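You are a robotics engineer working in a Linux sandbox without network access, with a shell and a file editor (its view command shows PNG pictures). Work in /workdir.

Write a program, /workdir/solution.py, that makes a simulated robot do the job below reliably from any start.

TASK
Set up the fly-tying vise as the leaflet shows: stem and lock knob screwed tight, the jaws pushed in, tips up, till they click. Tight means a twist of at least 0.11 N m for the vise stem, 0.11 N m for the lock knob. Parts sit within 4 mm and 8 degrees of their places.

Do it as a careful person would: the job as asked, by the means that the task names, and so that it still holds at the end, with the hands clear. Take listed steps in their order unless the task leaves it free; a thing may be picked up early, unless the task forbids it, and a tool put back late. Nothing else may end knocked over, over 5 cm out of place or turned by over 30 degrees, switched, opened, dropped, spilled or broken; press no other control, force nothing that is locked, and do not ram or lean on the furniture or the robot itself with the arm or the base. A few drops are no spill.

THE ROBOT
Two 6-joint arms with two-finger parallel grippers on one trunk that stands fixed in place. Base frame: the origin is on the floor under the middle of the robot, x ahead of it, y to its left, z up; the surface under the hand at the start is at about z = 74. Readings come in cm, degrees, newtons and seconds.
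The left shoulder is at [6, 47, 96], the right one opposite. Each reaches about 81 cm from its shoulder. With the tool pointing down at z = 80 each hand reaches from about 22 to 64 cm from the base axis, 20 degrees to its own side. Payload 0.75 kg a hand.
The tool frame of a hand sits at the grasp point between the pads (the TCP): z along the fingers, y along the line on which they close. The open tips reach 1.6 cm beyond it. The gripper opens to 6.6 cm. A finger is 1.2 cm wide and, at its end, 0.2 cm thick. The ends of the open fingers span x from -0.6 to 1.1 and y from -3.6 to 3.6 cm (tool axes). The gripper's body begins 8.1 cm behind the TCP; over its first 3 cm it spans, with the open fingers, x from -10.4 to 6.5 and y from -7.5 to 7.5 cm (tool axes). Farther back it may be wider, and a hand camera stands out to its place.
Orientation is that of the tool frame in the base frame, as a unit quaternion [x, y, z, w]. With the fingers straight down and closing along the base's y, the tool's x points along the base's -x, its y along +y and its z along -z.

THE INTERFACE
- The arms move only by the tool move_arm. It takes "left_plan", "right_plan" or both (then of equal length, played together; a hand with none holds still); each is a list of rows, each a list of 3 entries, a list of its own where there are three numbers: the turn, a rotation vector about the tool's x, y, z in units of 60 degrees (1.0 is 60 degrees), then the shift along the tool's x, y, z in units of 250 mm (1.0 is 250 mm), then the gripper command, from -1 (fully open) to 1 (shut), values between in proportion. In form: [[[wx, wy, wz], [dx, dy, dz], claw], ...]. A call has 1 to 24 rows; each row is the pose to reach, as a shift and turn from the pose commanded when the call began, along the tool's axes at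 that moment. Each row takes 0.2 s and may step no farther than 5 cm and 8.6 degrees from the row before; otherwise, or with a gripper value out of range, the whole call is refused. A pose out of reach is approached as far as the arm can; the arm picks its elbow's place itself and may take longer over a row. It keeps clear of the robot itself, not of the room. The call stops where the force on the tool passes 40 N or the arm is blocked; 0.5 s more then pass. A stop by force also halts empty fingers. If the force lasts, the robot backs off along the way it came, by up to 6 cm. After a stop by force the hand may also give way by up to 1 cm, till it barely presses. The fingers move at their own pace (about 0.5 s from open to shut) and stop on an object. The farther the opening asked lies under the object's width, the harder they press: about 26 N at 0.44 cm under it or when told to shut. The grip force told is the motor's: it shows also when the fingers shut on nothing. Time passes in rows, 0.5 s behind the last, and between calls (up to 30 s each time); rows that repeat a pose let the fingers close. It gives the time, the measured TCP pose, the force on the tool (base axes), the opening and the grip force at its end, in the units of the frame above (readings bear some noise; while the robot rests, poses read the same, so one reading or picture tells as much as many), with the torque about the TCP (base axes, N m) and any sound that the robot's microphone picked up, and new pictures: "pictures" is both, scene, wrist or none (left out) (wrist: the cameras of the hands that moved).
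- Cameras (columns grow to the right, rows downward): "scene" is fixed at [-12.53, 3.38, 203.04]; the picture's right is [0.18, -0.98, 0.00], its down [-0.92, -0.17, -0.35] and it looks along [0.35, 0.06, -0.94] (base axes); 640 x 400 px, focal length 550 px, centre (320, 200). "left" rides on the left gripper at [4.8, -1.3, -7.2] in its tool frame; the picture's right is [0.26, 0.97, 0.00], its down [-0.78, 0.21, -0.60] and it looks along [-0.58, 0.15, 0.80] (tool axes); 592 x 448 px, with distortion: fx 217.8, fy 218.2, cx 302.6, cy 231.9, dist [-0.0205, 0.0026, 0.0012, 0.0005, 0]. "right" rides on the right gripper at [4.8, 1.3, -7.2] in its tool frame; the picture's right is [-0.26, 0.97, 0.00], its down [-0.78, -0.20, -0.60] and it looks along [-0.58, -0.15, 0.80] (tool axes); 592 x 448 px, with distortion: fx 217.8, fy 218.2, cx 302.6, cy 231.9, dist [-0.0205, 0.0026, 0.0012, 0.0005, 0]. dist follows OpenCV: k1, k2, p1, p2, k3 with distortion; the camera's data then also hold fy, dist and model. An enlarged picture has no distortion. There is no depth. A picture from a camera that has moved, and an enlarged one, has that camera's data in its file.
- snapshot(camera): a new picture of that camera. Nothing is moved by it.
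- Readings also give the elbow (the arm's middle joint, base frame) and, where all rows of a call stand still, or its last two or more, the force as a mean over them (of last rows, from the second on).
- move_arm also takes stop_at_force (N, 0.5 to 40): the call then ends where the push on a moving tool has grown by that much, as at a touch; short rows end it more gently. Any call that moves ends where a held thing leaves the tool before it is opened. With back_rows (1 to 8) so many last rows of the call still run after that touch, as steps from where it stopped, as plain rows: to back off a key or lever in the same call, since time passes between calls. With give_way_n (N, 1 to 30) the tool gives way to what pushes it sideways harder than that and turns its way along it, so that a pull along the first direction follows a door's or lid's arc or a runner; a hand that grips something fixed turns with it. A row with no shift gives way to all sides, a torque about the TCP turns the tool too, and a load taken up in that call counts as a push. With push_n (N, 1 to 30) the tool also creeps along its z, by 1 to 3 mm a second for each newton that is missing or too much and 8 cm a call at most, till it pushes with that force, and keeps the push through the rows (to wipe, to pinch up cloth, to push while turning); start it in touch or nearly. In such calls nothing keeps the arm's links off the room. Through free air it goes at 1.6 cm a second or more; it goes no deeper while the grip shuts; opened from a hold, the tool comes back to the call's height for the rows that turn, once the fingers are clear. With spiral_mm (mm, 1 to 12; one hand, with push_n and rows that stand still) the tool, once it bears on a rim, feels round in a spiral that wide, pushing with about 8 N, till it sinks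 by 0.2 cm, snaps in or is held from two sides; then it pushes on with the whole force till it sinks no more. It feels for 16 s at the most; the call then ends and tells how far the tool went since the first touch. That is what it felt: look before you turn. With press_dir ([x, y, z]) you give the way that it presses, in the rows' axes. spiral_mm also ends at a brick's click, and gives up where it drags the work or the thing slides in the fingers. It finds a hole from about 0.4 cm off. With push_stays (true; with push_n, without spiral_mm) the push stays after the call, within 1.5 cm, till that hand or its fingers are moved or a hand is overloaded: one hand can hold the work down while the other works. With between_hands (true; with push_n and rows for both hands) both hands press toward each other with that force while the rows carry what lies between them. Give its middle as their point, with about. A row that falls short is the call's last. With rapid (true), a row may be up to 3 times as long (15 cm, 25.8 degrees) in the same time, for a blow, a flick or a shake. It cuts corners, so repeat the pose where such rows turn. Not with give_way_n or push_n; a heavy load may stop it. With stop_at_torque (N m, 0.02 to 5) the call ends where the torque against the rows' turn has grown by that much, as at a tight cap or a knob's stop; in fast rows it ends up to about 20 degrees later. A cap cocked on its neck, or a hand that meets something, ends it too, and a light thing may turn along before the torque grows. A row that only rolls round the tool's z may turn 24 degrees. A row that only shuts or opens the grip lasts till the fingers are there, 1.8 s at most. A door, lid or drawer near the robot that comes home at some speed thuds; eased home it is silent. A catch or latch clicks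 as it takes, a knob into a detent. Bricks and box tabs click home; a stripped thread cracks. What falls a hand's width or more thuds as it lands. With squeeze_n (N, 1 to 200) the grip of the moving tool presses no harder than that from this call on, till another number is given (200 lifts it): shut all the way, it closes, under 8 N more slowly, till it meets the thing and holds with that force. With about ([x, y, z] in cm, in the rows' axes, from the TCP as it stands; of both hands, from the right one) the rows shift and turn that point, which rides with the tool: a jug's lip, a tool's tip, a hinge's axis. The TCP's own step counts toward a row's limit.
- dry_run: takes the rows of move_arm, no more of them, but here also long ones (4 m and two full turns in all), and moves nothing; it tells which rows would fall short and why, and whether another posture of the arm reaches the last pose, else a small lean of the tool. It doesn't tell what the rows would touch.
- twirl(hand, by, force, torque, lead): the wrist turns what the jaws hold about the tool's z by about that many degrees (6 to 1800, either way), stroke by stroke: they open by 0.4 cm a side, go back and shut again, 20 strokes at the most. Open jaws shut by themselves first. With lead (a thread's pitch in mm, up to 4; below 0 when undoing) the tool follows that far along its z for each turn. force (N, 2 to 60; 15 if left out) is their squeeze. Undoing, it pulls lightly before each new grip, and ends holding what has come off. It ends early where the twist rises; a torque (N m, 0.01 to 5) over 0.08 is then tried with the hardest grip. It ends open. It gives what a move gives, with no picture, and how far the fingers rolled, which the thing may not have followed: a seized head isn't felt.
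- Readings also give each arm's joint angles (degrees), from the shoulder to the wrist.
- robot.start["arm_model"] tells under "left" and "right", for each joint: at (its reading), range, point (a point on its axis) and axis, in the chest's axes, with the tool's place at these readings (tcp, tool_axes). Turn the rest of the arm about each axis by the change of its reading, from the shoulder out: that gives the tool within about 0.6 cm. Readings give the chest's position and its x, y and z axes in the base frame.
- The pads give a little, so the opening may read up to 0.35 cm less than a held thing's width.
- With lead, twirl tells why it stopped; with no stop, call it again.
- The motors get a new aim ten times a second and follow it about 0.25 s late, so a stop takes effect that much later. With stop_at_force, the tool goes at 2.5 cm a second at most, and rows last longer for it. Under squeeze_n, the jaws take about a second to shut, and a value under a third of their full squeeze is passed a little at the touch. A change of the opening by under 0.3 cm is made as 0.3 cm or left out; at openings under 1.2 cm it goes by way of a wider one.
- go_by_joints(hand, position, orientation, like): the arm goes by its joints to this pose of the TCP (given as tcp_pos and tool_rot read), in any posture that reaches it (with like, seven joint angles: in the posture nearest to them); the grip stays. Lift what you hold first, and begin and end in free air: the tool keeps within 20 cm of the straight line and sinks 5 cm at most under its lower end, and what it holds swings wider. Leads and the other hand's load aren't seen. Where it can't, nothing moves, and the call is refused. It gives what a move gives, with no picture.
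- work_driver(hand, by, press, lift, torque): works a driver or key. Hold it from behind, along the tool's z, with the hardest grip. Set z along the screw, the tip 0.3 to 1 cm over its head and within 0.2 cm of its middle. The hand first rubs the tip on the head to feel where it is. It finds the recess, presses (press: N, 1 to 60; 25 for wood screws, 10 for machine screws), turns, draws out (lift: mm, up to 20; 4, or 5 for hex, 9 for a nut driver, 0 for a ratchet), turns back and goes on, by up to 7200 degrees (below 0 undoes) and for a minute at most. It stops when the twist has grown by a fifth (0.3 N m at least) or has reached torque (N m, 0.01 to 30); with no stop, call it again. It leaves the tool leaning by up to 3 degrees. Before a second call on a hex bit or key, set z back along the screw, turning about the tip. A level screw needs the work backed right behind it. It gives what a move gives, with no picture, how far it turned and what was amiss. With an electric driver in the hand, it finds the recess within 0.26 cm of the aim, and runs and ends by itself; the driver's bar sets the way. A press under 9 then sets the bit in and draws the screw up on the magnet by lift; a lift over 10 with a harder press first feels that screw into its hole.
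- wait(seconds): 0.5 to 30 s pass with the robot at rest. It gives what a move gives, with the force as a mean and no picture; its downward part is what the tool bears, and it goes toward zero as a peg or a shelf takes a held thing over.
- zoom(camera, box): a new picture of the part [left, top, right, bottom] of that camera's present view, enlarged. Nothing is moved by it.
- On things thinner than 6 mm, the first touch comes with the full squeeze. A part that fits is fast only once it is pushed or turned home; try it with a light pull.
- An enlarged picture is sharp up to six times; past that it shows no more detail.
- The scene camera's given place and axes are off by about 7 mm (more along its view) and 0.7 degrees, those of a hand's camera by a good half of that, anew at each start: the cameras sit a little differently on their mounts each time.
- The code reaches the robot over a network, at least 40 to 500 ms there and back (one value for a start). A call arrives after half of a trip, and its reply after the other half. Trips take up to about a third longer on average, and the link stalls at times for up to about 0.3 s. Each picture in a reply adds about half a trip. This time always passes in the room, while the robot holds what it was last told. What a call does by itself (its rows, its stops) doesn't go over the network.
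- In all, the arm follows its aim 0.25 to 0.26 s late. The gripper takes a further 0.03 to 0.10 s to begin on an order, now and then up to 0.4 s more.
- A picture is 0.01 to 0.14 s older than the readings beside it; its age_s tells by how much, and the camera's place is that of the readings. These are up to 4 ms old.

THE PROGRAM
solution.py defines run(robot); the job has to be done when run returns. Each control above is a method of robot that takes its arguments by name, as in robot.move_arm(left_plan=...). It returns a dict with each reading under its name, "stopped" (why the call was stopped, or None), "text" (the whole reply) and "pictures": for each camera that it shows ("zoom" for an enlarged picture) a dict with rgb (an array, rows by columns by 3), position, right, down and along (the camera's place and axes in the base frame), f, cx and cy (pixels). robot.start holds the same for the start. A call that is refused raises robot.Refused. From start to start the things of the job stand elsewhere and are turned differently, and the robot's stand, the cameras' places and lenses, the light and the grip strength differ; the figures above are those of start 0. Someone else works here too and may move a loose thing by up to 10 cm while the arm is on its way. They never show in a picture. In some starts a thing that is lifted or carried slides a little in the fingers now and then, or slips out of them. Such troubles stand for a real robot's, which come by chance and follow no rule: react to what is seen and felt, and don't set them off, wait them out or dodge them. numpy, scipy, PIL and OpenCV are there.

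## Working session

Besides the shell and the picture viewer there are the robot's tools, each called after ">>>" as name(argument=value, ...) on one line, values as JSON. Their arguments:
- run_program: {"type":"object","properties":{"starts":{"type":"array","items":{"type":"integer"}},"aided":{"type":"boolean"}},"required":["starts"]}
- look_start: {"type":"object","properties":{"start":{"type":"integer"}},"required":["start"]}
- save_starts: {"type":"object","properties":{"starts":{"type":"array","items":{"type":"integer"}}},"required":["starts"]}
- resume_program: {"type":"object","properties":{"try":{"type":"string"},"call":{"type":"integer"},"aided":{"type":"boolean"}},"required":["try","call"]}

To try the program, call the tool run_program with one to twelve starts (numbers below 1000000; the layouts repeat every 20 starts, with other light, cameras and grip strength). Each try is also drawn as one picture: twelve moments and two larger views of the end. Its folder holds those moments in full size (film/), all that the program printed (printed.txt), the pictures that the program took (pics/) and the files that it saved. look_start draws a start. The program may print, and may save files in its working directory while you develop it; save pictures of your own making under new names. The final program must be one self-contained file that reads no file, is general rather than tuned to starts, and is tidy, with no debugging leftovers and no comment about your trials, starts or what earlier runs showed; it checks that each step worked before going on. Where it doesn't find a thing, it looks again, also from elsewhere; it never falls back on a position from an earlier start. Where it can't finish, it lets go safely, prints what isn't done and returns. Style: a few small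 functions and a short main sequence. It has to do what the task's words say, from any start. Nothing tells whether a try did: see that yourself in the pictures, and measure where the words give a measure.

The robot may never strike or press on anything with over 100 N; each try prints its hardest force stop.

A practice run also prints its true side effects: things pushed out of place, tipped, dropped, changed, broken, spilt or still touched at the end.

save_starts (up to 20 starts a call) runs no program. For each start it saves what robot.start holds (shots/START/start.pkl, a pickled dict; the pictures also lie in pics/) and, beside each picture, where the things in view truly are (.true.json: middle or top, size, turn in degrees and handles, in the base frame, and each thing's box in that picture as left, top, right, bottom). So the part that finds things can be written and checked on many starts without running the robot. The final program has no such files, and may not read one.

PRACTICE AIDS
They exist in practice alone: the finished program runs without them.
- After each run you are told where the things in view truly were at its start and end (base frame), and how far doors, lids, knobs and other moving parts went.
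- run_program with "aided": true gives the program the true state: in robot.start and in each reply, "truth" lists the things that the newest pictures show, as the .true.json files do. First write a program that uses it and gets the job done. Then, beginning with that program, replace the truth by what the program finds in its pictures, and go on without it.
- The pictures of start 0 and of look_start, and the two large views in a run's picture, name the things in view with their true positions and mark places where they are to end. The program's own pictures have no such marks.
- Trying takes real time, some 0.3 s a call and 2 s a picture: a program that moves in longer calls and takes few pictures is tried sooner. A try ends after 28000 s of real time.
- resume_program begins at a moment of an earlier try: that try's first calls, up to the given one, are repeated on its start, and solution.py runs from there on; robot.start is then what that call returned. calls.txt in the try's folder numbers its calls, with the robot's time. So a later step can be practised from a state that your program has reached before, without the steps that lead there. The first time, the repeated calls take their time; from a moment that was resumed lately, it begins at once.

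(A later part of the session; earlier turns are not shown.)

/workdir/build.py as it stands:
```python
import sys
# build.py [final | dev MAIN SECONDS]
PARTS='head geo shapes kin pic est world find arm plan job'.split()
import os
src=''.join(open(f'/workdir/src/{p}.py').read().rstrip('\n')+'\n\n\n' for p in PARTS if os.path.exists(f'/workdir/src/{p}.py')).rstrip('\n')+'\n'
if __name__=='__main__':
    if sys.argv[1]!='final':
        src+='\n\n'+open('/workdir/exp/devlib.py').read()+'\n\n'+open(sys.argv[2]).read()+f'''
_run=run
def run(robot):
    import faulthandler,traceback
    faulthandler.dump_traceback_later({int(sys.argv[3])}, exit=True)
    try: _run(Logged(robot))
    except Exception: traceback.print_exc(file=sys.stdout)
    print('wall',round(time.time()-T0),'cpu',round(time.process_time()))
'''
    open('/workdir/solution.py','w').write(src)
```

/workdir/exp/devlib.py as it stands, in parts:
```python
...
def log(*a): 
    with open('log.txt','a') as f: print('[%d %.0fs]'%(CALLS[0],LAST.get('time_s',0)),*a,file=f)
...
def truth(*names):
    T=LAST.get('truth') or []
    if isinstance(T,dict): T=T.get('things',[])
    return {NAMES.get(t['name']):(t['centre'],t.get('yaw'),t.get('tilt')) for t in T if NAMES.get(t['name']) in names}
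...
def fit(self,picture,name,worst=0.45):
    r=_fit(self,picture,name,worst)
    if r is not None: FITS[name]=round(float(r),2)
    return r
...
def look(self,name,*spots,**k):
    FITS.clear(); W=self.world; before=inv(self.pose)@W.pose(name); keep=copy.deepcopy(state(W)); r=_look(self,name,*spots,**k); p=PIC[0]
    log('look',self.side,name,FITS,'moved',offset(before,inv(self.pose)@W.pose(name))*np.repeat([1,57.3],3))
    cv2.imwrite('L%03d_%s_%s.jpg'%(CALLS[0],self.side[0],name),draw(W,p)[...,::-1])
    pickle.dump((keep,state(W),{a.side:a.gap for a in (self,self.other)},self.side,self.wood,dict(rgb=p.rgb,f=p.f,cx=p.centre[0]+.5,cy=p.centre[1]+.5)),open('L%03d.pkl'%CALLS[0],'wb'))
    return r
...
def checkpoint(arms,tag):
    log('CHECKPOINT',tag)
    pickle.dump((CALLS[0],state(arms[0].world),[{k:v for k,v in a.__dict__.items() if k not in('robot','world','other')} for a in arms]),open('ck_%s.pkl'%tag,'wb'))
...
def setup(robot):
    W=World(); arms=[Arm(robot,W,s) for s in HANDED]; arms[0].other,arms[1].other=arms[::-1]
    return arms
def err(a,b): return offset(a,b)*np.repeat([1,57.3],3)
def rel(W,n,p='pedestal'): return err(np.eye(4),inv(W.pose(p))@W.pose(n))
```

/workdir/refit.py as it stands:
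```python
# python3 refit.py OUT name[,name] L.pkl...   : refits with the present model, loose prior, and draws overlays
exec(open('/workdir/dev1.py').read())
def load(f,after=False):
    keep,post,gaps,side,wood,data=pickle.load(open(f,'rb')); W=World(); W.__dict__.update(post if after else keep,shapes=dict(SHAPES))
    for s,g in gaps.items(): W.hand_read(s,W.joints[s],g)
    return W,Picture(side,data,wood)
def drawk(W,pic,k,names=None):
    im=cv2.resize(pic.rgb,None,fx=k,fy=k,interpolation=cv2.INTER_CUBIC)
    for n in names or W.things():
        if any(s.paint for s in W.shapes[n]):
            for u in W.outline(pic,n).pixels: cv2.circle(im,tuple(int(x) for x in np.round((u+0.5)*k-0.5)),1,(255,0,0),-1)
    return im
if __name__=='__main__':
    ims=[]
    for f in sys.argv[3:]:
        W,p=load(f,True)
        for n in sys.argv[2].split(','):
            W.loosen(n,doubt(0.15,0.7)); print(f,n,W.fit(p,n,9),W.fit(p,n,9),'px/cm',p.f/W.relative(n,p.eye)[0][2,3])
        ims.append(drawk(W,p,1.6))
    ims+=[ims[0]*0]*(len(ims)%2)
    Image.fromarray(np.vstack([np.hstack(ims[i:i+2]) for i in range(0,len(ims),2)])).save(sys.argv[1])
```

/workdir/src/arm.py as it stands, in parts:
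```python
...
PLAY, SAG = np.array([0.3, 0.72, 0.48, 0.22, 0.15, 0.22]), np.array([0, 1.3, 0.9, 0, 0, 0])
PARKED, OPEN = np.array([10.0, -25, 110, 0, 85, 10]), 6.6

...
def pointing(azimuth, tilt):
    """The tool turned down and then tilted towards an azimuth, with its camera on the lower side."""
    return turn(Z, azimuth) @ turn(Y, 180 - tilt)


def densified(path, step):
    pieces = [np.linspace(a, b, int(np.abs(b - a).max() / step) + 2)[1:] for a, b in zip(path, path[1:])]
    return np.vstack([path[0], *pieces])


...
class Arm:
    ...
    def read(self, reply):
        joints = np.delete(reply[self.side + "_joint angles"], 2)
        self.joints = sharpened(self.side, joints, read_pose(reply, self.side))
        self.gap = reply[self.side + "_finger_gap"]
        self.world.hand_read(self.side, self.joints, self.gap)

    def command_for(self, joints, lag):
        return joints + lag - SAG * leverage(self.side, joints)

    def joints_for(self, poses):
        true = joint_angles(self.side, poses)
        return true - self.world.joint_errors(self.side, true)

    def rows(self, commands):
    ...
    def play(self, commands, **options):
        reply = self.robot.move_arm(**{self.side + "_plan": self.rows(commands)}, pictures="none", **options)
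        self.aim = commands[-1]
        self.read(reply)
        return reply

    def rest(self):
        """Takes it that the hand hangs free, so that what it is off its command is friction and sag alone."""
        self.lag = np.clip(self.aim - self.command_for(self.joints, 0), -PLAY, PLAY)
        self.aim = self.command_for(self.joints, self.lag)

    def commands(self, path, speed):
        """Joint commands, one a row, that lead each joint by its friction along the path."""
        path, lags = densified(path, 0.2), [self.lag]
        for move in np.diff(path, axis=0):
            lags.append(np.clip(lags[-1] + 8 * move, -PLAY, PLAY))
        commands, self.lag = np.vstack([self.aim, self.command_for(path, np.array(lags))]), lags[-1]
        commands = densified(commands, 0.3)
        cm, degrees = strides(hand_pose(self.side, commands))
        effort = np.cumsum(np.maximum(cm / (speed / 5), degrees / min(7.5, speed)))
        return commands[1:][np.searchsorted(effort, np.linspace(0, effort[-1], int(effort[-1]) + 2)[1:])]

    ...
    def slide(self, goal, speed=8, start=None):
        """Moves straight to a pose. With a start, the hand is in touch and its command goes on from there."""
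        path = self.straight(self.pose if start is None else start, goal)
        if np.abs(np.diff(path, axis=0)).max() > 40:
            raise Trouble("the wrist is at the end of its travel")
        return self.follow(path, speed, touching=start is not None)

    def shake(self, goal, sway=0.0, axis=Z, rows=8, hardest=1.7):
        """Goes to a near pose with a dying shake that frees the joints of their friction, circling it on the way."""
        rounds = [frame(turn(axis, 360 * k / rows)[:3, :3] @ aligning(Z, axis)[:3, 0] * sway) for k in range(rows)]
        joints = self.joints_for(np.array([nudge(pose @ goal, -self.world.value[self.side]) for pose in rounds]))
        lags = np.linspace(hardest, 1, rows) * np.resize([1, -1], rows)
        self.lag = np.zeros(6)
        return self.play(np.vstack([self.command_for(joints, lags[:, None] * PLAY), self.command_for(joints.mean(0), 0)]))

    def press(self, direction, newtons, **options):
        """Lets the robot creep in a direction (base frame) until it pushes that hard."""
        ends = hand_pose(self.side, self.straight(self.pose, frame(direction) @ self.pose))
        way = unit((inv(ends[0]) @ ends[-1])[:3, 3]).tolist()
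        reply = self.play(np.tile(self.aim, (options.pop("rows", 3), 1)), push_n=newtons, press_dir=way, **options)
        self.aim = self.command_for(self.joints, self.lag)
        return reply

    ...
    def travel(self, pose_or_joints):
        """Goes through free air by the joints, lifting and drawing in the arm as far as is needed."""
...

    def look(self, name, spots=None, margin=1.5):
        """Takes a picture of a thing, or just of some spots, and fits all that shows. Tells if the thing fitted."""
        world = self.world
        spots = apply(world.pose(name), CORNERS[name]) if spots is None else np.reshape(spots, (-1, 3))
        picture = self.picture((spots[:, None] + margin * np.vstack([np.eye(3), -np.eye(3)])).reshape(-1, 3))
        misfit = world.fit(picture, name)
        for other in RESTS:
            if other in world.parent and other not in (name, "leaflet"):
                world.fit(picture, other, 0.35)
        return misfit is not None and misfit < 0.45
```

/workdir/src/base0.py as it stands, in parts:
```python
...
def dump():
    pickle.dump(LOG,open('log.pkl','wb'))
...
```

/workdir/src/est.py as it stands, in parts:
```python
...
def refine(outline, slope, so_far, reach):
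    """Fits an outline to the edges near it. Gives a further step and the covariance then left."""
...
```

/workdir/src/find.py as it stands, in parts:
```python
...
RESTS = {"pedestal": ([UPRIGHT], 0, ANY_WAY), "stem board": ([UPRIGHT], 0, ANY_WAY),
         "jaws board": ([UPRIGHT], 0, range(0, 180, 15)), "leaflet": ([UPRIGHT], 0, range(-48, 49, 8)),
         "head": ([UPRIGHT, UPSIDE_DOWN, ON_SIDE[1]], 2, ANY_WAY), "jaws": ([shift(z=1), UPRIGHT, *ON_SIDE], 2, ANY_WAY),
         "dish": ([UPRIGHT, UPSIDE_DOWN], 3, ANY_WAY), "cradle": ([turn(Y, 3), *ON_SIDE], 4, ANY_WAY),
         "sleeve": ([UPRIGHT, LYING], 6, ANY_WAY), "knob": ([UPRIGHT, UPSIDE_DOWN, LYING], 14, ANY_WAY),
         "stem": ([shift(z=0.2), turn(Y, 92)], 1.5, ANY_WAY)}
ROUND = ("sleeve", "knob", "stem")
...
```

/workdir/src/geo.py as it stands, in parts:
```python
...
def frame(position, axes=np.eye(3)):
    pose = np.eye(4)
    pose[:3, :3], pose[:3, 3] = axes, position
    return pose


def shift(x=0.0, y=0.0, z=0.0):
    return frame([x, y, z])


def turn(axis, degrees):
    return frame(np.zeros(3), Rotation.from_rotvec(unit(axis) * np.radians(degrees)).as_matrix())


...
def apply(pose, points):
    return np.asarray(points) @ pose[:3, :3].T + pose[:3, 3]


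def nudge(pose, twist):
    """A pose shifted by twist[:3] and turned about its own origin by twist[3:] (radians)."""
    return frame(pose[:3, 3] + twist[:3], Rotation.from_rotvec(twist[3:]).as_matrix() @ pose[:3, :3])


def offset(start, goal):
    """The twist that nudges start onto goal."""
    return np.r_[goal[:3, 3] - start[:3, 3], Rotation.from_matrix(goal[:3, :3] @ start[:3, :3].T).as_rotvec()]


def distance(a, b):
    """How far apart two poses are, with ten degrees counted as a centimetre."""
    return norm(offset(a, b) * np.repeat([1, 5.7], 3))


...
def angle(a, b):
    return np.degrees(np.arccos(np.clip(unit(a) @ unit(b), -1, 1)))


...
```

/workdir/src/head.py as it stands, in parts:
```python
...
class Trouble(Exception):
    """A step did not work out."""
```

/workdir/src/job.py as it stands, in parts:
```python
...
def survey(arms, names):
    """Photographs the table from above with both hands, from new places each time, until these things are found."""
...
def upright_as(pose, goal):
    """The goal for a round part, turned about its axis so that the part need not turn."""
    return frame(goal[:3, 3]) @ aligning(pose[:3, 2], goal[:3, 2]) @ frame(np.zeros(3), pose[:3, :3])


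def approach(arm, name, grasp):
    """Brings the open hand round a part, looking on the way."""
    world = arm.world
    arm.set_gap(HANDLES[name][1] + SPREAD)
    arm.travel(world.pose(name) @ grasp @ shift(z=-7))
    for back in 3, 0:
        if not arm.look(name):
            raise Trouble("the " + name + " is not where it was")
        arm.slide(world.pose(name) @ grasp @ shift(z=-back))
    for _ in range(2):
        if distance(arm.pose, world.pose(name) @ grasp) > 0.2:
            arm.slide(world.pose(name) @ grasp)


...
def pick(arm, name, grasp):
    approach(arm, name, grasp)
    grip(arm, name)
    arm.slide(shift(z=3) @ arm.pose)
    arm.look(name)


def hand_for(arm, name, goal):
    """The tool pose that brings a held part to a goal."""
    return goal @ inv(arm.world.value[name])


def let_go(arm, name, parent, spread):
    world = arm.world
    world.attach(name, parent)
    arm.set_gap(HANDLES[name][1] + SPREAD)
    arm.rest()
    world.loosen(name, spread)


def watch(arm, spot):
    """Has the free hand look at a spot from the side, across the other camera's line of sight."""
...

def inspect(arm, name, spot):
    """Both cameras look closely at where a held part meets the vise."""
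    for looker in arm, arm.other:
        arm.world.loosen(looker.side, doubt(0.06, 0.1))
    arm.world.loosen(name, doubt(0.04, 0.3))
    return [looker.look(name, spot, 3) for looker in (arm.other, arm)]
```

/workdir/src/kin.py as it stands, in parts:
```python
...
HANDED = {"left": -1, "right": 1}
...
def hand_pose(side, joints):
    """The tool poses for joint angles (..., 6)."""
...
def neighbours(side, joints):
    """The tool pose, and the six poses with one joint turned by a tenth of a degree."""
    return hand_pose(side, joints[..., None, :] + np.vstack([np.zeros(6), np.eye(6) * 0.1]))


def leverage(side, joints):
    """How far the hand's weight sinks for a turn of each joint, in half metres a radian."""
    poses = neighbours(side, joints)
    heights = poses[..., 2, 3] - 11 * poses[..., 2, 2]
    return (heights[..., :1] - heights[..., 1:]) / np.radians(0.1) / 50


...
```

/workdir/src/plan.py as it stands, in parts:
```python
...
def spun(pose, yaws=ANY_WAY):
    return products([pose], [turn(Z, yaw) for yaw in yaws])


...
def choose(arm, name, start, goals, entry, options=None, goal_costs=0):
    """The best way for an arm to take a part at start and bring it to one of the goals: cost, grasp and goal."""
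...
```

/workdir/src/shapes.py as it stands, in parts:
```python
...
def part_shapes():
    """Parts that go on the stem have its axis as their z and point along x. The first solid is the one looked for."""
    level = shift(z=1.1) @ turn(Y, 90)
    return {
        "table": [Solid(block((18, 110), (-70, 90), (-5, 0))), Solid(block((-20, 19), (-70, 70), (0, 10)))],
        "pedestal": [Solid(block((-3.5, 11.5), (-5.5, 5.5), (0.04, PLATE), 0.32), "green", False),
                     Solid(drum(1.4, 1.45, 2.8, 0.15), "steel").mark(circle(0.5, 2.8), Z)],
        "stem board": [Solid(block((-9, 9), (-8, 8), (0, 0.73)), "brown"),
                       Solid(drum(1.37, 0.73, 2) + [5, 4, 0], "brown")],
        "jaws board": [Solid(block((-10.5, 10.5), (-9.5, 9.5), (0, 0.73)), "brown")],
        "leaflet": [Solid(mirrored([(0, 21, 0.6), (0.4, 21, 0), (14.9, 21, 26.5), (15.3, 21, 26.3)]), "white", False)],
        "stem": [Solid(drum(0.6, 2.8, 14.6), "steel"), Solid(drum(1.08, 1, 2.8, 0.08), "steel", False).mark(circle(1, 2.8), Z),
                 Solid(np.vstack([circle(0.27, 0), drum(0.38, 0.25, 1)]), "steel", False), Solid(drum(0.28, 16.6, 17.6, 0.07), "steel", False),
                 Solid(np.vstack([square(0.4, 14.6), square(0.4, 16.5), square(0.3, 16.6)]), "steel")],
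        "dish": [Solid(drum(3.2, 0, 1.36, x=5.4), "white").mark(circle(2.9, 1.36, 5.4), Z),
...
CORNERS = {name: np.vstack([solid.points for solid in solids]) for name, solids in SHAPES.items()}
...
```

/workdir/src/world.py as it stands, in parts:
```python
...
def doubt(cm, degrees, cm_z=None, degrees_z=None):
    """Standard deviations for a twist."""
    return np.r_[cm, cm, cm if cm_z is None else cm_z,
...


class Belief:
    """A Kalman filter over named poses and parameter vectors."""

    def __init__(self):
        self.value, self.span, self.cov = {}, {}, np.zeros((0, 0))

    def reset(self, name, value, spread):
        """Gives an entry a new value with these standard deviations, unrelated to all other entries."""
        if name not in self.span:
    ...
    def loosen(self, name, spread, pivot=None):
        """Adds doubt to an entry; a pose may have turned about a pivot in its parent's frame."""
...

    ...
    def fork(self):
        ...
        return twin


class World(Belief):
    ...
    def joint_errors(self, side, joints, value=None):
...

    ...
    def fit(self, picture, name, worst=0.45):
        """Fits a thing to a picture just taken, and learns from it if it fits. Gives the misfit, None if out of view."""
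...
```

View /workdir/v/j2.png

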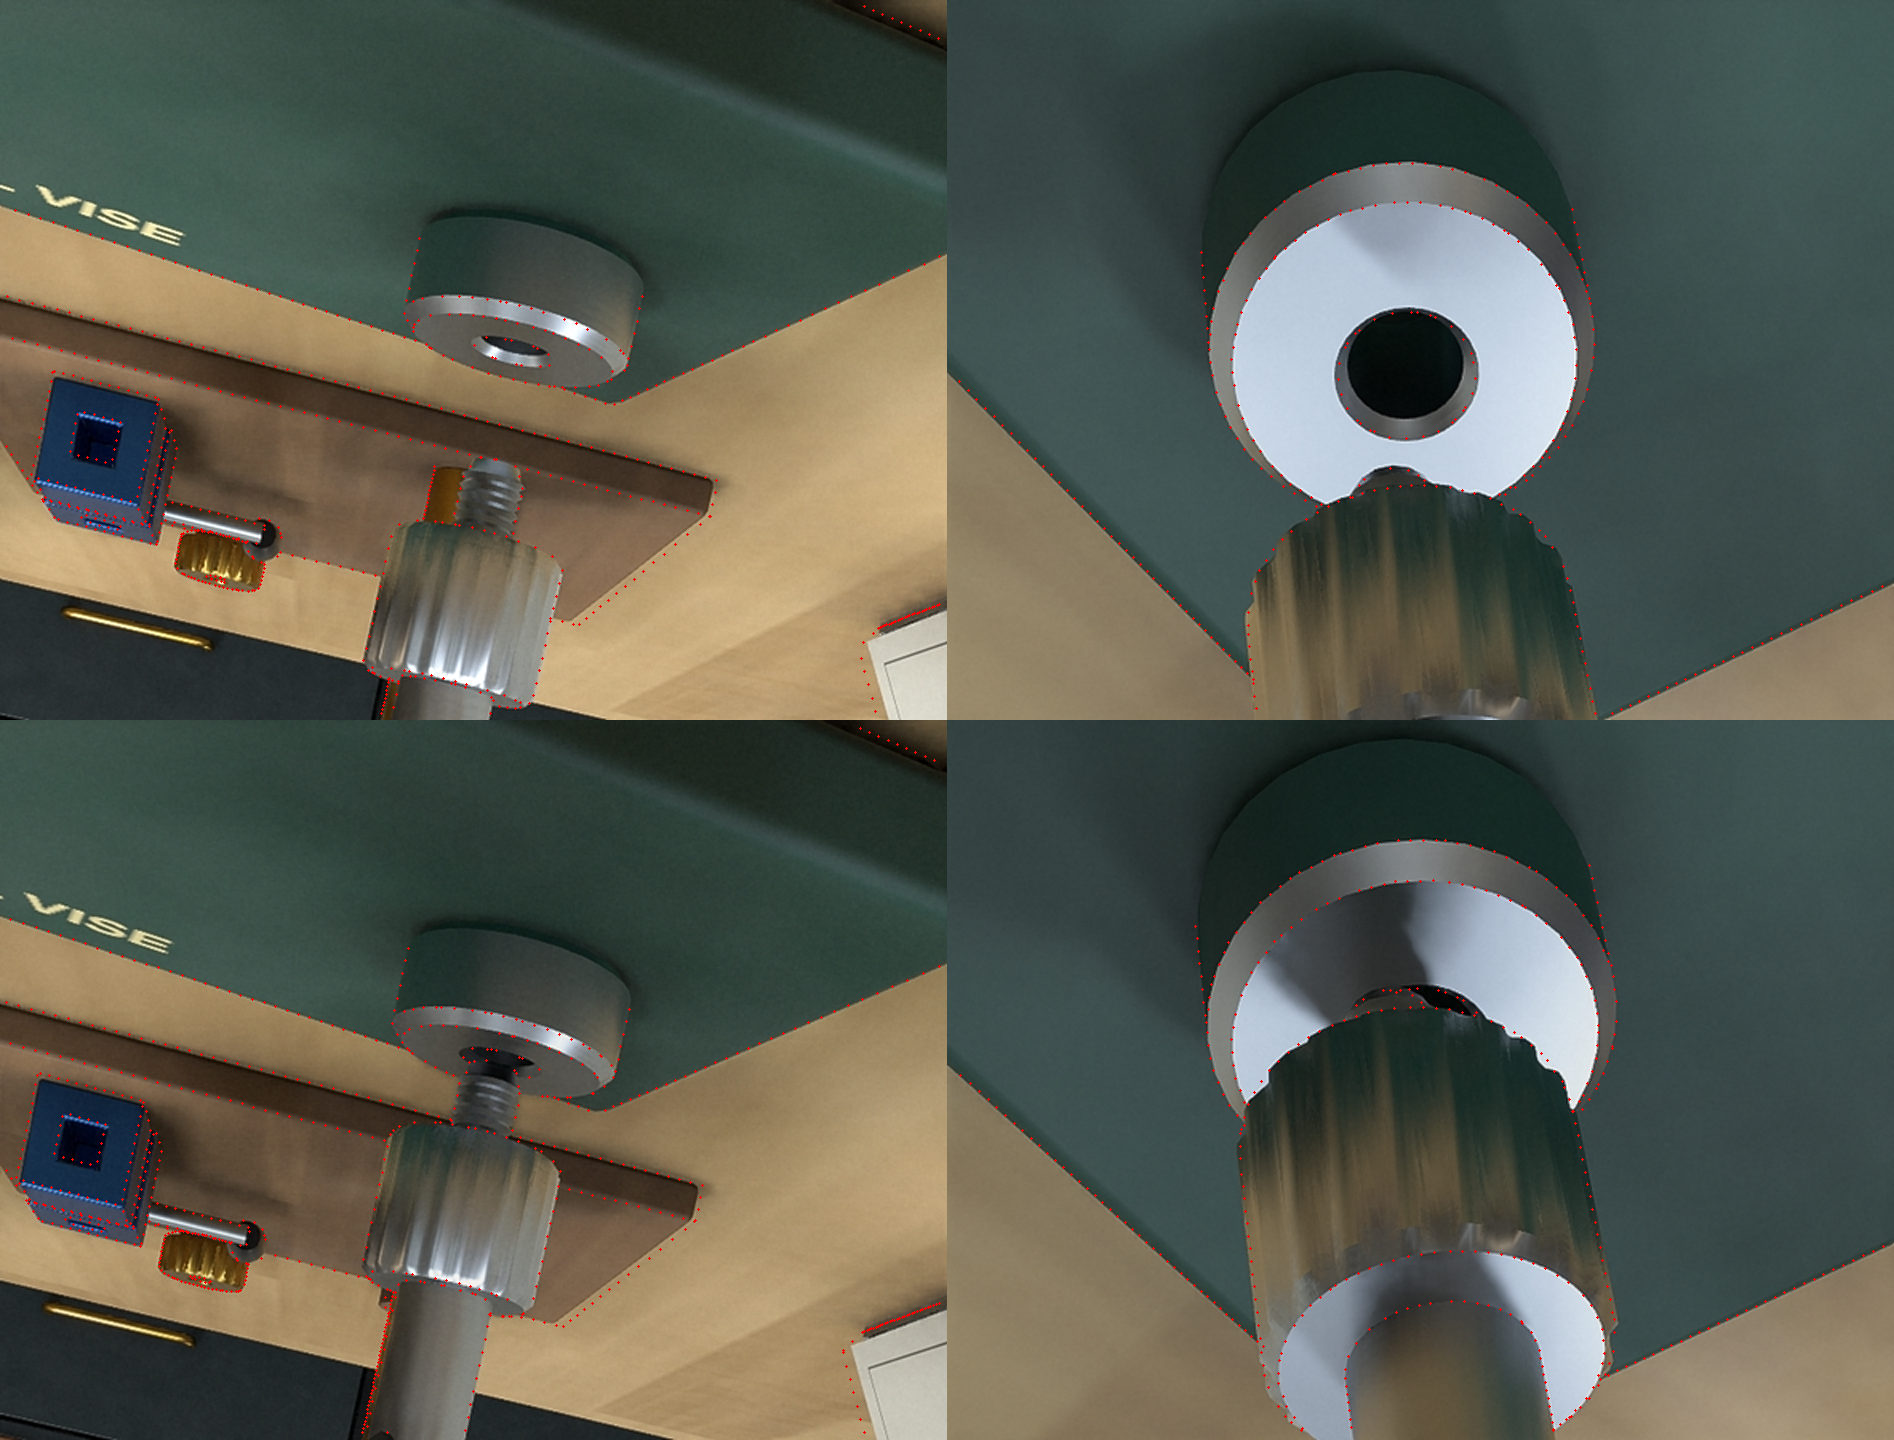

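```bash
cd /workdir; sed -i 's/mark(circle(0.5, 2.8), Z)/mark(circle(0.53, 2.8), Z)/' src/shapes.py
cat > exp/fine2.py <<'E'
def run(robot):
    arms=setup(robot); L,R=arms; W=L.world; data=[]
    rng=np.random.default_rng(int(abs(robot.start['left_tcp_pos'][0])*100))
    first=robot.start['left_tcp_pos'][0]>36.5
    a,pose=(R,frame([42,9,100])@pointing(58,40))
    a.other.travel(PARKED); a.travel(pose); base=a.aim.copy(); log(a.joints,first)
    def go(cmds,tag,**k):
        r=a.play(np.array(cmds)); q=a.joints.copy()
        if k.get('wait'): a.read(robot.wait(seconds=0.5))
        data.append(dict(tag=tag,cmd=np.array(cmds),q=q,q2=a.joints.copy(),F=r['right_contact_force'],T=r['right_wrist_torque'],t=r['time_s']))
    alt=lambda a0,a1,n:(np.linspace(a0,a1,n)*np.resize([1,-1],n))[:,None]*PLAY
    S=np.array([1,1,-1,1,1,1])
    P={'12 1.7-.6':alt(1.7,.6,12),'16 2.5-.5':alt(2.5,.5,16),'12 2.5-.8 opp':alt(2.5,.8,12)*S,'18 2.2-.6 opp':alt(2.2,.6,18)*S,'8 3-.5 opp':alt(3,.5,8)*S,'12 1.4-1 opp':alt(1.4,1.0,12)*S,
       '12 2-.6 nowrist':alt(2,.6,12)*S*[1,1,1,0,0,0]}
    for k in range(9):
        for tag,p in P.items():
            d=rng.choice([-1,1],6)*PLAY*2
            go([base+d]*3+list(base+p)+[base],tag,wait=k<2)
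    pickle.dump(data,open('fine.pkl','wb'))
E
python3 build.py dev exp/fine2.py 500
```

```text
(no output)
```

>>> run_program(starts=[6,10])

```text
start 6: the program ran to its end; ended at 11 s after 5 calls; force stops 0; side effects: none; picture: runs/013_start6/film.png
truly, at the start (base frame, cm): vise pedestal middle [37.7, 10.6, 75.4], turned -14.0 degrees; clippings dish middle [38.5, 37.8, 75.8], turned -104.0 degrees; spacer sleeve middle [42.3, -7.4, 78.0], turned 61.0 degrees; bobbin cradle middle [32.3, 37.6, 77.2], turned -104.0 degrees; rotary head middle [35.9, -11.3, 75.9], turned 75.0 degrees; vise stem middle [43.0, -19.5, 83.8], turned -90.0 degrees; lock knob middle [36.6, -21.1, 75.5], turned 7.0 degrees; vise jaws middle [44.0, 34.0, 77.2], turned 67.0 degrees; vise stem board middle [39.0, -14.5, 75.0], turned -90.0 degrees; leaflet middle [63.3, 4.3, 87.3], turned -90.0 degrees; vise jaws board middle [38.3, 36.0, 74.9], turned -104.0 degrees
truly, at the end (base frame, cm): vise pedestal middle [37.7, 10.6, 75.4], turned -14.0 degrees; clippings dish middle [38.5, 37.8, 75.8], turned -104.0 degrees; spacer sleeve middle [42.3, -7.4, 78.0], turned 61.0 degrees; bobbin cradle middle [32.3, 37.6, 77.2], turned -104.0 degrees; rotary head middle [35.9, -11.3, 75.9], turned 75.0 degrees; vise stem middle [43.0, -19.5, 83.8], turned -90.0 degrees; lock knob middle [36.6, -21.1, 75.5], turned 7.0 degrees; vise jaws middle [44.0, 34.0, 77.2], turned 67.0 degrees; leaflet middle [63.3, 4.3, 87.3], turned -90.0 degrees; vise stem board middle [39.0, -14.5, 75.0], turned -90.0 degrees; vise jaws board middle [38.3, 36.0, 74.9], turned -104.0 degrees
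Traceback (most recent call last):
  File "solution.py", line 1212, in run
    try: _run(Logged(robot))
         ~~~~^^^^^^^^^^^^^^^
  File "solution.py", line 1205, in run
    go([base+d]*3+list(base+p)+[base],tag,wait=k<2)
    ~~^^^^^^^^^^^^^^^^^^^^^^^^^^^^^^^^^^^^^^^^^^^^^
  File "solution.py", line 1195, in go
    r=a.play(np.array(cmds)); q=a.joints.copy()
  File "solution.py", line 826, in play
    reply = self.robot.move_arm(**{self.side + "_plan": self.rows(commands)}, pictures="none", **options)
  File "solution.py", line 1141, in call
    r=getattr(self._r,name)(**k); LAST.update(r)
Refused: row 5 steps farther than a row can; nothing moved
wall 5 cpu 1

start 10: the program ran to its end; ended at 11 s after 5 calls; force stops 0; side effects: none; picture: runs/013_start10/film.png
truly, at the start (base frame, cm): vise pedestal middle [49.7, 12.7, 75.4], turned -14.0 degrees; clippings dish middle [36.4, 36.1, 75.8], turned -108.0 degrees; spacer sleeve middle [50.8, -3.7, 78.0], turned -38.0 degrees; bobbin cradle middle [36.9, 27.5, 76.9], turned 0.0 degrees; rotary head middle [40.9, -6.3, 75.9], turned 74.0 degrees; vise stem middle [48.0, -14.5, 83.8], turned -90.0 degrees; lock knob middle [36.4, -15.4, 75.5], turned -55.0 degrees; vise jaws middle [42.9, 35.3, 77.2], turned 56.0 degrees; vise stem board middle [44.0, -9.5, 75.0], turned -90.0 degrees; vise jaws board middle [36.9, 36.3, 74.9], turned -94.0 degrees; leaflet middle [70.3, 13.4, 87.3], turned -92.0 degrees
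truly, at the end (base frame, cm): vise pedestal middle [49.7, 12.7, 75.4], turned -14.0 degrees; clippings dish middle [36.4, 36.1, 75.8], turned -108.0 degrees; spacer sleeve middle [50.8, -3.7, 78.0], turned -38.0 degrees; bobbin cradle middle [36.9, 27.5, 76.9], turned 0.0 degrees; rotary head middle [40.9, -6.3, 75.9], turned 74.0 degrees; vise stem middle [48.0, -14.5, 83.8], turned -90.0 degrees; lock knob middle [36.4, -15.4, 75.5], turned -55.0 degrees; vise jaws middle [42.9, 35.3, 77.2], turned 56.0 degrees; vise stem board middle [44.0, -9.5, 75.0], turned -90.0 degrees; leaflet middle [70.3, 13.4, 87.3], turned -92.0 degrees; vise jaws board middle [36.9, 36.3, 74.9], turned -94.0 degrees
Traceback (most recent call last):
  File "solution.py", line 1212, in run
    try: _run(Logged(robot))
         ~~~~^^^^^^^^^^^^^^^
  File "solution.py", line 1205, in run
    go([base+d]*3+list(base+p)+[base],tag,wait=k<2)
    ~~^^^^^^^^^^^^^^^^^^^^^^^^^^^^^^^^^^^^^^^^^^^^^
  File "solution.py", line 1195, in go
    r=a.play(np.array(cmds)); q=a.joints.copy()
  File "solution.py", line 826, in play
    reply = self.robot.move_arm(**{self.side + "_plan": self.rows(commands)}, pictures="none", **options)
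  File "solution.py", line 1141, in call
    r=getattr(self._r,name)(**k); LAST.update(r)
Refused: row 4 steps farther than a row can; nothing moved
wall 5 cpu 0
```

```bash
cd /workdir; python3 - <<'E'
p='exp/fine2.py'; s=open(p).read()
s=s.replace("'16 2.5-.5':alt(2.5,.5,16),","").replace("d=rng.choice([-1,1],6)*PLAY*2","d=rng.choice([-1,1],6)*PLAY*1.6").replace("go([base+d]*3+list(base+p)+[base]","go([base+d]*3+[base]+list(base+p)+[base]")
s=s.replace("'12 2-.6 nowrist'","'none':alt(0,0,1),'12 2-.6 nowrist'")
open(p,'w').write(s)
E
python3 build.py dev exp/fine2.py 500
```

```text
(no output)
```

>>> run_program(starts=[6,10])

```text
start 6: the program ran to its end; ended at 265 s after 79 calls; force stops 0; side effects: none; picture: runs/014_start6/film.png
truly, at the start (base frame, cm): vise pedestal middle [37.7, 10.6, 75.4], turned -14.0 degrees; clippings dish middle [38.5, 37.8, 75.8], turned -104.0 degrees; spacer sleeve middle [42.3, -7.4, 78.0], turned 61.0 degrees; bobbin cradle middle [32.3, 37.6, 77.2], turned -104.0 degrees; rotary head middle [35.9, -11.3, 75.9], turned 75.0 degrees; vise stem middle [43.0, -19.5, 83.8], turned -90.0 degrees; lock knob middle [36.6, -21.1, 75.5], turned 7.0 degrees; vise jaws middle [44.0, 34.0, 77.2], turned 67.0 degrees; vise stem board middle [39.0, -14.5, 75.0], turned -90.0 degrees; leaflet middle [63.3, 4.3, 87.3], turned -90.0 degrees; vise jaws board middle [38.3, 36.0, 74.9], turned -104.0 degrees
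truly, at the end (base frame, cm): vise pedestal middle [37.7, 10.6, 75.4], turned -14.0 degrees; clippings dish middle [38.5, 37.8, 75.8], turned -104.0 degrees; spacer sleeve middle [42.3, -7.4, 78.0], turned 61.0 degrees; bobbin cradle middle [32.3, 37.6, 77.2], turned -104.0 degrees; rotary head middle [35.9, -11.3, 75.9], turned 75.0 degrees; vise stem middle [43.0, -19.5, 83.8], turned -90.0 degrees; lock knob middle [36.6, -21.1, 75.5], turned 7.0 degrees; vise jaws middle [44.0, 34.0, 77.2], turned 67.0 degrees; leaflet middle [63.3, 4.3, 87.3], turned -90.0 degrees; vise stem board middle [39.0, -14.5, 75.0], turned -90.0 degrees; vise jaws board middle [38.3, 36.0, 74.9], turned -104.0 degrees
wall 132 cpu 1

start 10: the program ran to its end; ended at 268 s after 79 calls; force stops 0; side effects: none; picture: runs/014_start10/film.png
truly, at the start (base frame, cm): vise pedestal middle [49.7, 12.7, 75.4], turned -14.0 degrees; clippings dish middle [36.4, 36.1, 75.8], turned -108.0 degrees; spacer sleeve middle [50.8, -3.7, 78.0], turned -38.0 degrees; bobbin cradle middle [36.9, 27.5, 76.9], turned 0.0 degrees; rotary head middle [40.9, -6.3, 75.9], turned 74.0 degrees; vise stem middle [48.0, -14.5, 83.8], turned -90.0 degrees; lock knob middle [36.4, -15.4, 75.5], turned -55.0 degrees; vise jaws middle [42.9, 35.3, 77.2], turned 56.0 degrees; vise stem board middle [44.0, -9.5, 75.0], turned -90.0 degrees; vise jaws board middle [36.9, 36.3, 74.9], turned -94.0 degrees; leaflet middle [70.3, 13.4, 87.3], turned -92.0 degrees
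truly, at the end (base frame, cm): vise pedestal middle [49.7, 12.7, 75.4], turned -14.0 degrees; clippings dish middle [36.4, 36.1, 75.8], turned -108.0 degrees; spacer sleeve middle [50.8, -3.7, 78.0], turned -38.0 degrees; bobbin cradle middle [36.9, 27.5, 76.9], turned 0.0 degrees; rotary head middle [40.9, -6.3, 75.9], turned 74.0 degrees; vise stem middle [48.0, -14.5, 83.8], turned -90.0 degrees; lock knob middle [36.4, -15.4, 75.5], turned -55.0 degrees; vise jaws middle [42.9, 35.3, 77.2], turned 56.0 degrees; vise stem board middle [44.0, -9.5, 75.0], turned -90.0 degrees; leaflet middle [70.3, 13.4, 87.3], turned -92.0 degrees; vise jaws board middle [36.9, 36.3, 74.9], turned -94.0 degrees
wall 133 cpu 1
```

```bash
cd /workdir; cat > t_fine2.py <<'E'
exec(open('/workdir/dev1.py').read())
np.set_printoptions(precision=2, suppress=True, linewidth=220)
for run in sys.argv[1:]:
    D=pickle.load(open(run+'/fine.pkl','rb')); base=D[0]['cmd'][-1]; q0=np.mean([d['q'] for d in D],0); P0=hand_pose('right',q0); print(run,q0,base-q0,leverage('right',q0))
    print('after wait',np.array([d['q2']-d['q'] for d in D[:14]]).std(0))
    for tag in dict.fromkeys(d['tag'] for d in D):
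        dd=[d for d in D if d['tag']==tag]; e=np.array([d['q2']-q0 for d in dd]); s=np.sign([d['cmd'][0]-base for d in dd])
        x=np.array([offset(P0,hand_pose('right',d['q2']))[:3] for d in dd])@turn(Z,q0[0])[:3,:3]
        print('%-16s'%tag,'mean',e.mean(0),'sd',e.std(0),'memory',((e-e.mean(0))*s).mean(0),'tip sd',x.std(0))
    # stiffness
    tau=[];dq=[]
    for d in D:
        P=neighbours('right',d['q']); J=np.array([offset(P[0],p) for p in P[1:]])/np.radians(.1); tau.append(J@np.r_[np.array(d['F'])/100,d['T']]); dq.append(d['q']-base)
    tau=np.array(tau);dq=np.array(dq); tau-=tau.mean(0); dq-=dq.mean(0)
    print('k Nm/deg',(tau*dq).sum(0)/(dq*dq).sum(0),'corr',(tau*dq).mean(0)/tau.std(0)/dq.std(0),'tau sd',tau.std(0))
E
export OMP_NUM_THREADS=1 OPENBLAS_NUM_THREADS=1; timeout 100 python3 t_fine2.py runs/014_start6 runs/014_start10
```

```text
runs/014_start6 [57.4  40.45 50.06  0.93 50.09 -1.36] [-0.07 -2.07 -0.19  0.06  0.17  0.26] [ 0.    1.2   0.71 -0.    0.11  0.  ]
after wait [0.01 0.02 0.05 0.03 0.13 0.  ]
12 1.7-.6        mean [-0.05 -0.13  0.26 -0.11 -0.31  0.03] sd [0.09 0.19 0.17 0.24 0.15 0.2 ] memory [-0.01  0.1   0.02 -0.03 -0.02 -0.  ] tip sd [0.07 0.14 0.19]
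12 2.5-.8 opp    mean [ 0.02  0.04 -0.    0.01  0.09  0.02] sd [0.05 0.11 0.35 0.15 0.21 0.16] memory [ 0.03  0.07  0.01  0.01 -0.06  0.05] tip sd [0.08 0.07 0.17]
18 2.2-.6 opp    mean [ 0.    0.01 -0.08  0.03  0.11 -0.06] sd [0.06 0.14 0.3  0.1  0.17 0.11] memory [ 0.03  0.05  0.06  0.06  0.01 -0.05] tip sd [0.05 0.08 0.18]
8 3-.5 opp       mean [ 0.07  0.12 -0.04  0.15  0.13 -0.03] sd [0.07 0.18 0.32 0.16 0.22 0.1 ] memory [ 0.02 -0.   -0.03 -0.06  0.06  0.04] tip sd [0.06 0.08 0.21]
12 1.4-1 opp     mean [-0.   -0.09 -0.01 -0.05 -0.15 -0.  ] sd [0.12 0.24 0.33 0.25 0.25 0.16] memory [ 0.1   0.17  0.02 -0.14 -0.15 -0.02] tip sd [0.07 0.19 0.32]
none             mean [-0.05 -0.14 -0.03 -0.1   0.08  0.03] sd [0.18 0.38 0.45 0.15 0.31 0.19] memory [ 0.17  0.35  0.3  -0.05 -0.14  0.12] tip sd [0.07 0.22 0.48]
12 2-.6 nowrist  mean [ 0.01  0.18 -0.15  0.07  0.12  0.01] sd [0.09 0.21 0.24 0.15 0.28 0.1 ] memory [ 0.06  0.12  0.04 -0.01 -0.19  0.03] tip sd [0.05 0.13 0.3 ]
k Nm/deg [0.59 0.16 0.15 0.08 0.6  0.04] corr [0.19 0.08 0.09 0.19 0.43 0.21] tau sd [0.33 0.47 0.6  0.08 0.39 0.03]
runs/014_start10 [56.8  40.46 49.96  0.89 50.17 -1.43] [ 0.13 -1.77 -0.6  -0.15  0.    0.82] [ 0.    1.2   0.71 -0.    0.11  0.  ]
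after wait [0.   0.02 0.06 0.08 0.11 0.01]
12 1.7-.6        mean [-0.04 -0.09  0.09  0.01 -0.09 -0.06] sd [0.08 0.29 0.65 0.19 0.35 0.24] memory [-0.01  0.02 -0.02  0.06 -0.27 -0.12] tip sd [0.14 0.1  0.28]
12 2.5-.8 opp    mean [-0.02 -0.01  0.15 -0.06 -0.12  0.05] sd [0.07 0.21 0.51 0.15 0.29 0.12] memory [ 0.    0.08  0.26  0.04 -0.14  0.03] tip sd [0.1 0.1 0.3]
18 2.2-.6 opp    mean [-0.04  0.03 -0.15  0.04  0.21 -0.07] sd [0.07 0.21 0.3  0.16 0.18 0.13] memory [ 0.03  0.06  0.21  0.1  -0.03 -0.03] tip sd [0.08 0.1  0.29]
8 3-.5 opp       mean [ 0.04  0.09 -0.13  0.    0.04 -0.  ] sd [0.11 0.22 0.48 0.09 0.26 0.13] memory [ 0.01 -0.13  0.01 -0.03 -0.09  0.05] tip sd [0.11 0.11 0.27]
12 1.4-1 opp     mean [ 0.02 -0.2   0.33 -0.06 -0.28  0.05] sd [0.04 0.19 0.4  0.18 0.32 0.24] memory [-0.01  0.08  0.06  0.02  0.07 -0.05] tip sd [0.05 0.03 0.29]
none             mean [ 0.02  0.01 -0.19  0.04  0.16  0.07] sd [0.24 0.45 0.25 0.15 0.29 0.23] memory [ 0.21  0.39  0.02 -0.03  0.19  0.19] tip sd [0.09 0.25 0.47]
12 2-.6 nowrist  mean [ 0.02  0.15 -0.08  0.06  0.   -0.04] sd [0.04 0.2  0.28 0.12 0.22 0.11] memory [ 0.01  0.11  0.1  -0.03  0.07  0.02] tip sd [0.06 0.06 0.25]
k Nm/deg [ 0.12 -0.05  0.13  0.09  0.69  0.01] corr [ 0.05 -0.03  0.09  0.19  0.45  0.1 ] tau sd [0.31 0.53 0.72 0.08 0.47 0.03]
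```

```bash
cd /workdir
python3 - <<'E'
p='/workdir/src/world.py'; s=open(p).read()
s+='''
    def track(self, picture, name):
        """Like fit, but also tries whether the thing has slipped or been pushed. Tells whether it fitted."""
        parent, trials = self.parent[name], []
        for stray in 0, 1, 3:
            trial = self.fork()
            trial.loosen(name, stray * STRAYS.get(parent, STRAYS["hand"]), np.zeros(3) if parent in HANDED else None)
            misfit = trial.fit(picture, name)
            if misfit is not None and misfit < 0.45:
                trials.append((misfit + 0.05 * np.sqrt(stray), trial))
                if misfit < 0.12 + 0.2 * stray:
                    break
        if trials:
            self.__dict__ = min(trials, key=lambda trial: trial[0])[1].__dict__
        return bool(trials)
'''
s=s.replace('''class Belief:''','''# How a thing may move unnoticed, by what it is in touch with.
STRAYS = {"table": doubt(0.35, 0, 0, 4), "pedestal": doubt(0.03, 0.4, 0.4, 6), "hand": np.array([0.2, 0.05, 0.2, 0.02, 0.1, 0.02])}


class Belief:''')
open(p,'w').write(s)

p='/workdir/src/arm.py'; s=open(p).read()
s=s.replace('''PARKED, OPEN =''','''SIDEWAYS = np.array([True, False, False, True, False, True])
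PARKED, OPEN =''')
s=s.replace('''        return true - self.world.joint_errors(self.side, true)
''','''        return true - self.world.joint_errors(self.side, true - self.world.joint_errors(self.side, true))
''')
s=s.replace('''        self.lag = np.clip(self.aim - self.command_for(self.joints, 0), -PLAY, PLAY)
''','''        self.lag = np.clip((self.aim - self.command_for(self.joints, 0) + self.lag) / 2, -PLAY, PLAY)
''')
s=s.replace('''    def commands(self, path, speed):
        """Joint commands, one a row, that lead each joint by its friction along the path."""
        path, lags = densified(path, 0.2), [self.lag]
        for move in np.diff(path, axis=0):
            lags.append(np.clip(lags[-1] + 8 * move, -PLAY, PLAY))
        commands, self.lag = np.vstack([self.aim, self.command_for(path, np.array(lags))]), lags[-1]
        commands = densified(commands, 0.3)
''','''    def leads(self, path):
        """How far the command has to lead each joint along a path to overcome its friction."""
        lags = [self.lag]
        for move in np.diff(path, axis=0):
            lags.append(np.clip(lags[-1] + 8 * move, -PLAY, PLAY))
        self.lag = lags[-1]
        return np.array(lags)

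    def commands(self, path, speed):
        """Joint commands along a path, one a row."""
        path = densified(path, 0.2)
        commands = densified(np.vstack([self.aim, self.command_for(path, self.leads(path))]), 0.3)
''')
a=s.index('    def shake(');b=s.index('    def press(')
s=s[:a]+'''    def creep(self, poses, shakes):
        """Goes through near poses, one a row, while a shake frees the joints that set the hand sideways of friction."""
        path = self.joints_for(np.array([nudge(pose, -self.world.value[self.side]) for pose in poses]))
        lags = self.leads(np.vstack([self.joints, path]))[1:]
        lags[:, SIDEWAYS] = np.outer(shakes * np.resize([1, -1], len(path)), PLAY[SIDEWAYS])
        self.lag = lags[-1]
        return self.play(self.command_for(path, lags))

    def settle(self, goal, within=0.15):
        """Brings the free hand to a near pose as exactly as it can."""
        for _ in range(4):
            miss = distance(self.pose, goal)
            if miss > 1.2:
                self.slide(goal)
            elif miss > within:
                self.creep([goal] * 7, np.r_[np.linspace(2.6, 0.7, 6), 0])
                self.rest()

'''+s[b:]
a=s.index('    def look(')
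s=s[:a]+'''    def look(self, *names, at=None, margin=1.5):
        """Takes a picture of a thing, or of a spot, and fits what shows. Tells whether the first thing fitted."""
        world = self.world
        spots = apply(world.pose(names[0]), CORNERS[names[0]]) if at is None else np.reshape(at, (-1, 3))
        picture = self.picture((spots[:, None] + margin * np.vstack([np.eye(3), -np.eye(3)])).reshape(-1, 3))
        fitted = [world.track(picture, name) for name in names]
        for other in RESTS if at is None else ():
            if other in world.parent and other not in (*names, "leaflet"):
                world.fit(picture, other, 0.3)
        return fitted[0]
'''
open(p,'w').write(s)

p='/workdir/src/job.py'; s=open(p).read()
s=s.replace('''    for _ in range(2):
        if distance(arm.pose, world.pose(name) @ grasp) > 0.2:
            arm.slide(world.pose(name) @ grasp)
''','''    arm.settle(world.pose(name) @ grasp, 0.25)
''')
s=s[:s.index('def inspect')]+'''def inspect(arm, name, *hosts):
    """Both cameras look closely at where a held part meets the vise. Tells whether either saw the part."""
    world = arm.world
    for looker in arm, arm.other:
        world.loosen(looker.side, doubt(0.08, 0.1))
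    world.loosen(name, doubt(0.04, 0.3))
    world.loosen("pedestal", doubt(0.08, 0, 0, 0.5))
    return any([looker.look(name, *hosts, at=world.pose(name)[:3, 3], margin=4) for looker in (arm.other, arm)])


def mate(arm, name, mouth, way, depth, *hosts):
    """Pecks with a held part at its place on the vise (mouth, in the pedestal's frame) until it is in that deep."""
    world, trim = arm.world, np.zeros(3)

    def goal(sunk):
        pose = world.pose("pedestal") @ mouth @ frame(way * sunk + trim)
        return hand_for(arm, name, upright_as(world.pose(name), pose) if name in ROUND else pose)

    def place():
        return (inv(world.pose("pedestal") @ mouth) @ world.pose(name))[:3, 3]

    for _ in range(8):
        arm.slide(goal(-0.9), 5)
        if not inspect(arm, name, *hosts):
            raise Trouble("the " + name + " is not in the hand")
        arm.settle(goal(-0.9), 0.6)
        arm.creep([goal(sunk) for sunk in np.r_[-0.9, np.linspace(-0.9, 1.2, 11), 1.2, 1.2, 1.2]],
                  np.r_[np.linspace(2.6, 0.7, 6), 0, np.full(7, 1.2), 0])
        inspect(arm, name, *hosts)
        log('peck', name, place(), 'trim', trim, LAST[arm.side + '_contact_force'])
        if place() @ way > depth and norm(np.cross(place(), way)) < 0.25:
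            return
        trim -= 0.6 * np.clip(place() - way * (place() @ way), -0.5, 0.5)
    raise Trouble("the " + name + " does not go in")
'''
open(p,'w').write(s)
p='/workdir/exp/devlib.py'; s=open(p).read()
s=s.replace("if r is not None: FITS[name]=round(float(r),2)","if r is not None: FITS[name]=FITS.get(name,'')+' %.2f'%r")
s=s.replace("log('look',self.side,name,FITS,'moved'","log('look',self.side,name,' |'.join(k+v for k,v in FITS.items()),'moved'")
open(p,'w').write(s)
E
cat > exp/stem4.py <<'E'
def run(robot):
    arms=setup(robot); L,R=arms; W=L.world
    survey(arms,list(RESTS)); checkpoint(arms,'survey')
    P=W.pose('pedestal')
    c,g,goal=choose(R,'stem',W.pose('stem'),spun(P@shift(z=2.4)),shift(z=1.5)); log('plan',c,g[:3,3],angle(-g[:3,2],Z)*np.sign(-g[2,0]))
    pick(R,'stem',g); log('gap',R.gap,'in hand',err(inv(g),W.value['stem']),truth('stem'))
    R.travel(hand_for(R,'stem',shift(z=2.5)@goal))
    boss=apply(W.pose('pedestal'),[0,0,3.2])
    log('watch',watch(L,boss))
    R.look('stem','pedestal');L.look('stem','pedestal')
    checkpoint(arms,'hover')
    for trial in range(5):
        t0=LAST['time_s']
        mate(R,'stem',shift(z=2.8),-Z,0.35,'pedestal')
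        log('DONE',LAST['time_s']-t0,rel(W,'stem'),truth('stem','pedestal'))
    checkpoint(arms,'in')
    R.rest(); R.slide(R.pose)
    let_go(R,'stem','pedestal',doubt(0.05,2,0.1)); R.slide(R.pose@shift(z=-8)); R.look('stem','pedestal'); L.look('stem','pedestal'); log(rel(W,'stem'),truth('stem','pedestal'))
    checkpoint(arms,'free')
E
python3 build.py dev exp/stem4.py 600
```

```text
(no output)
```

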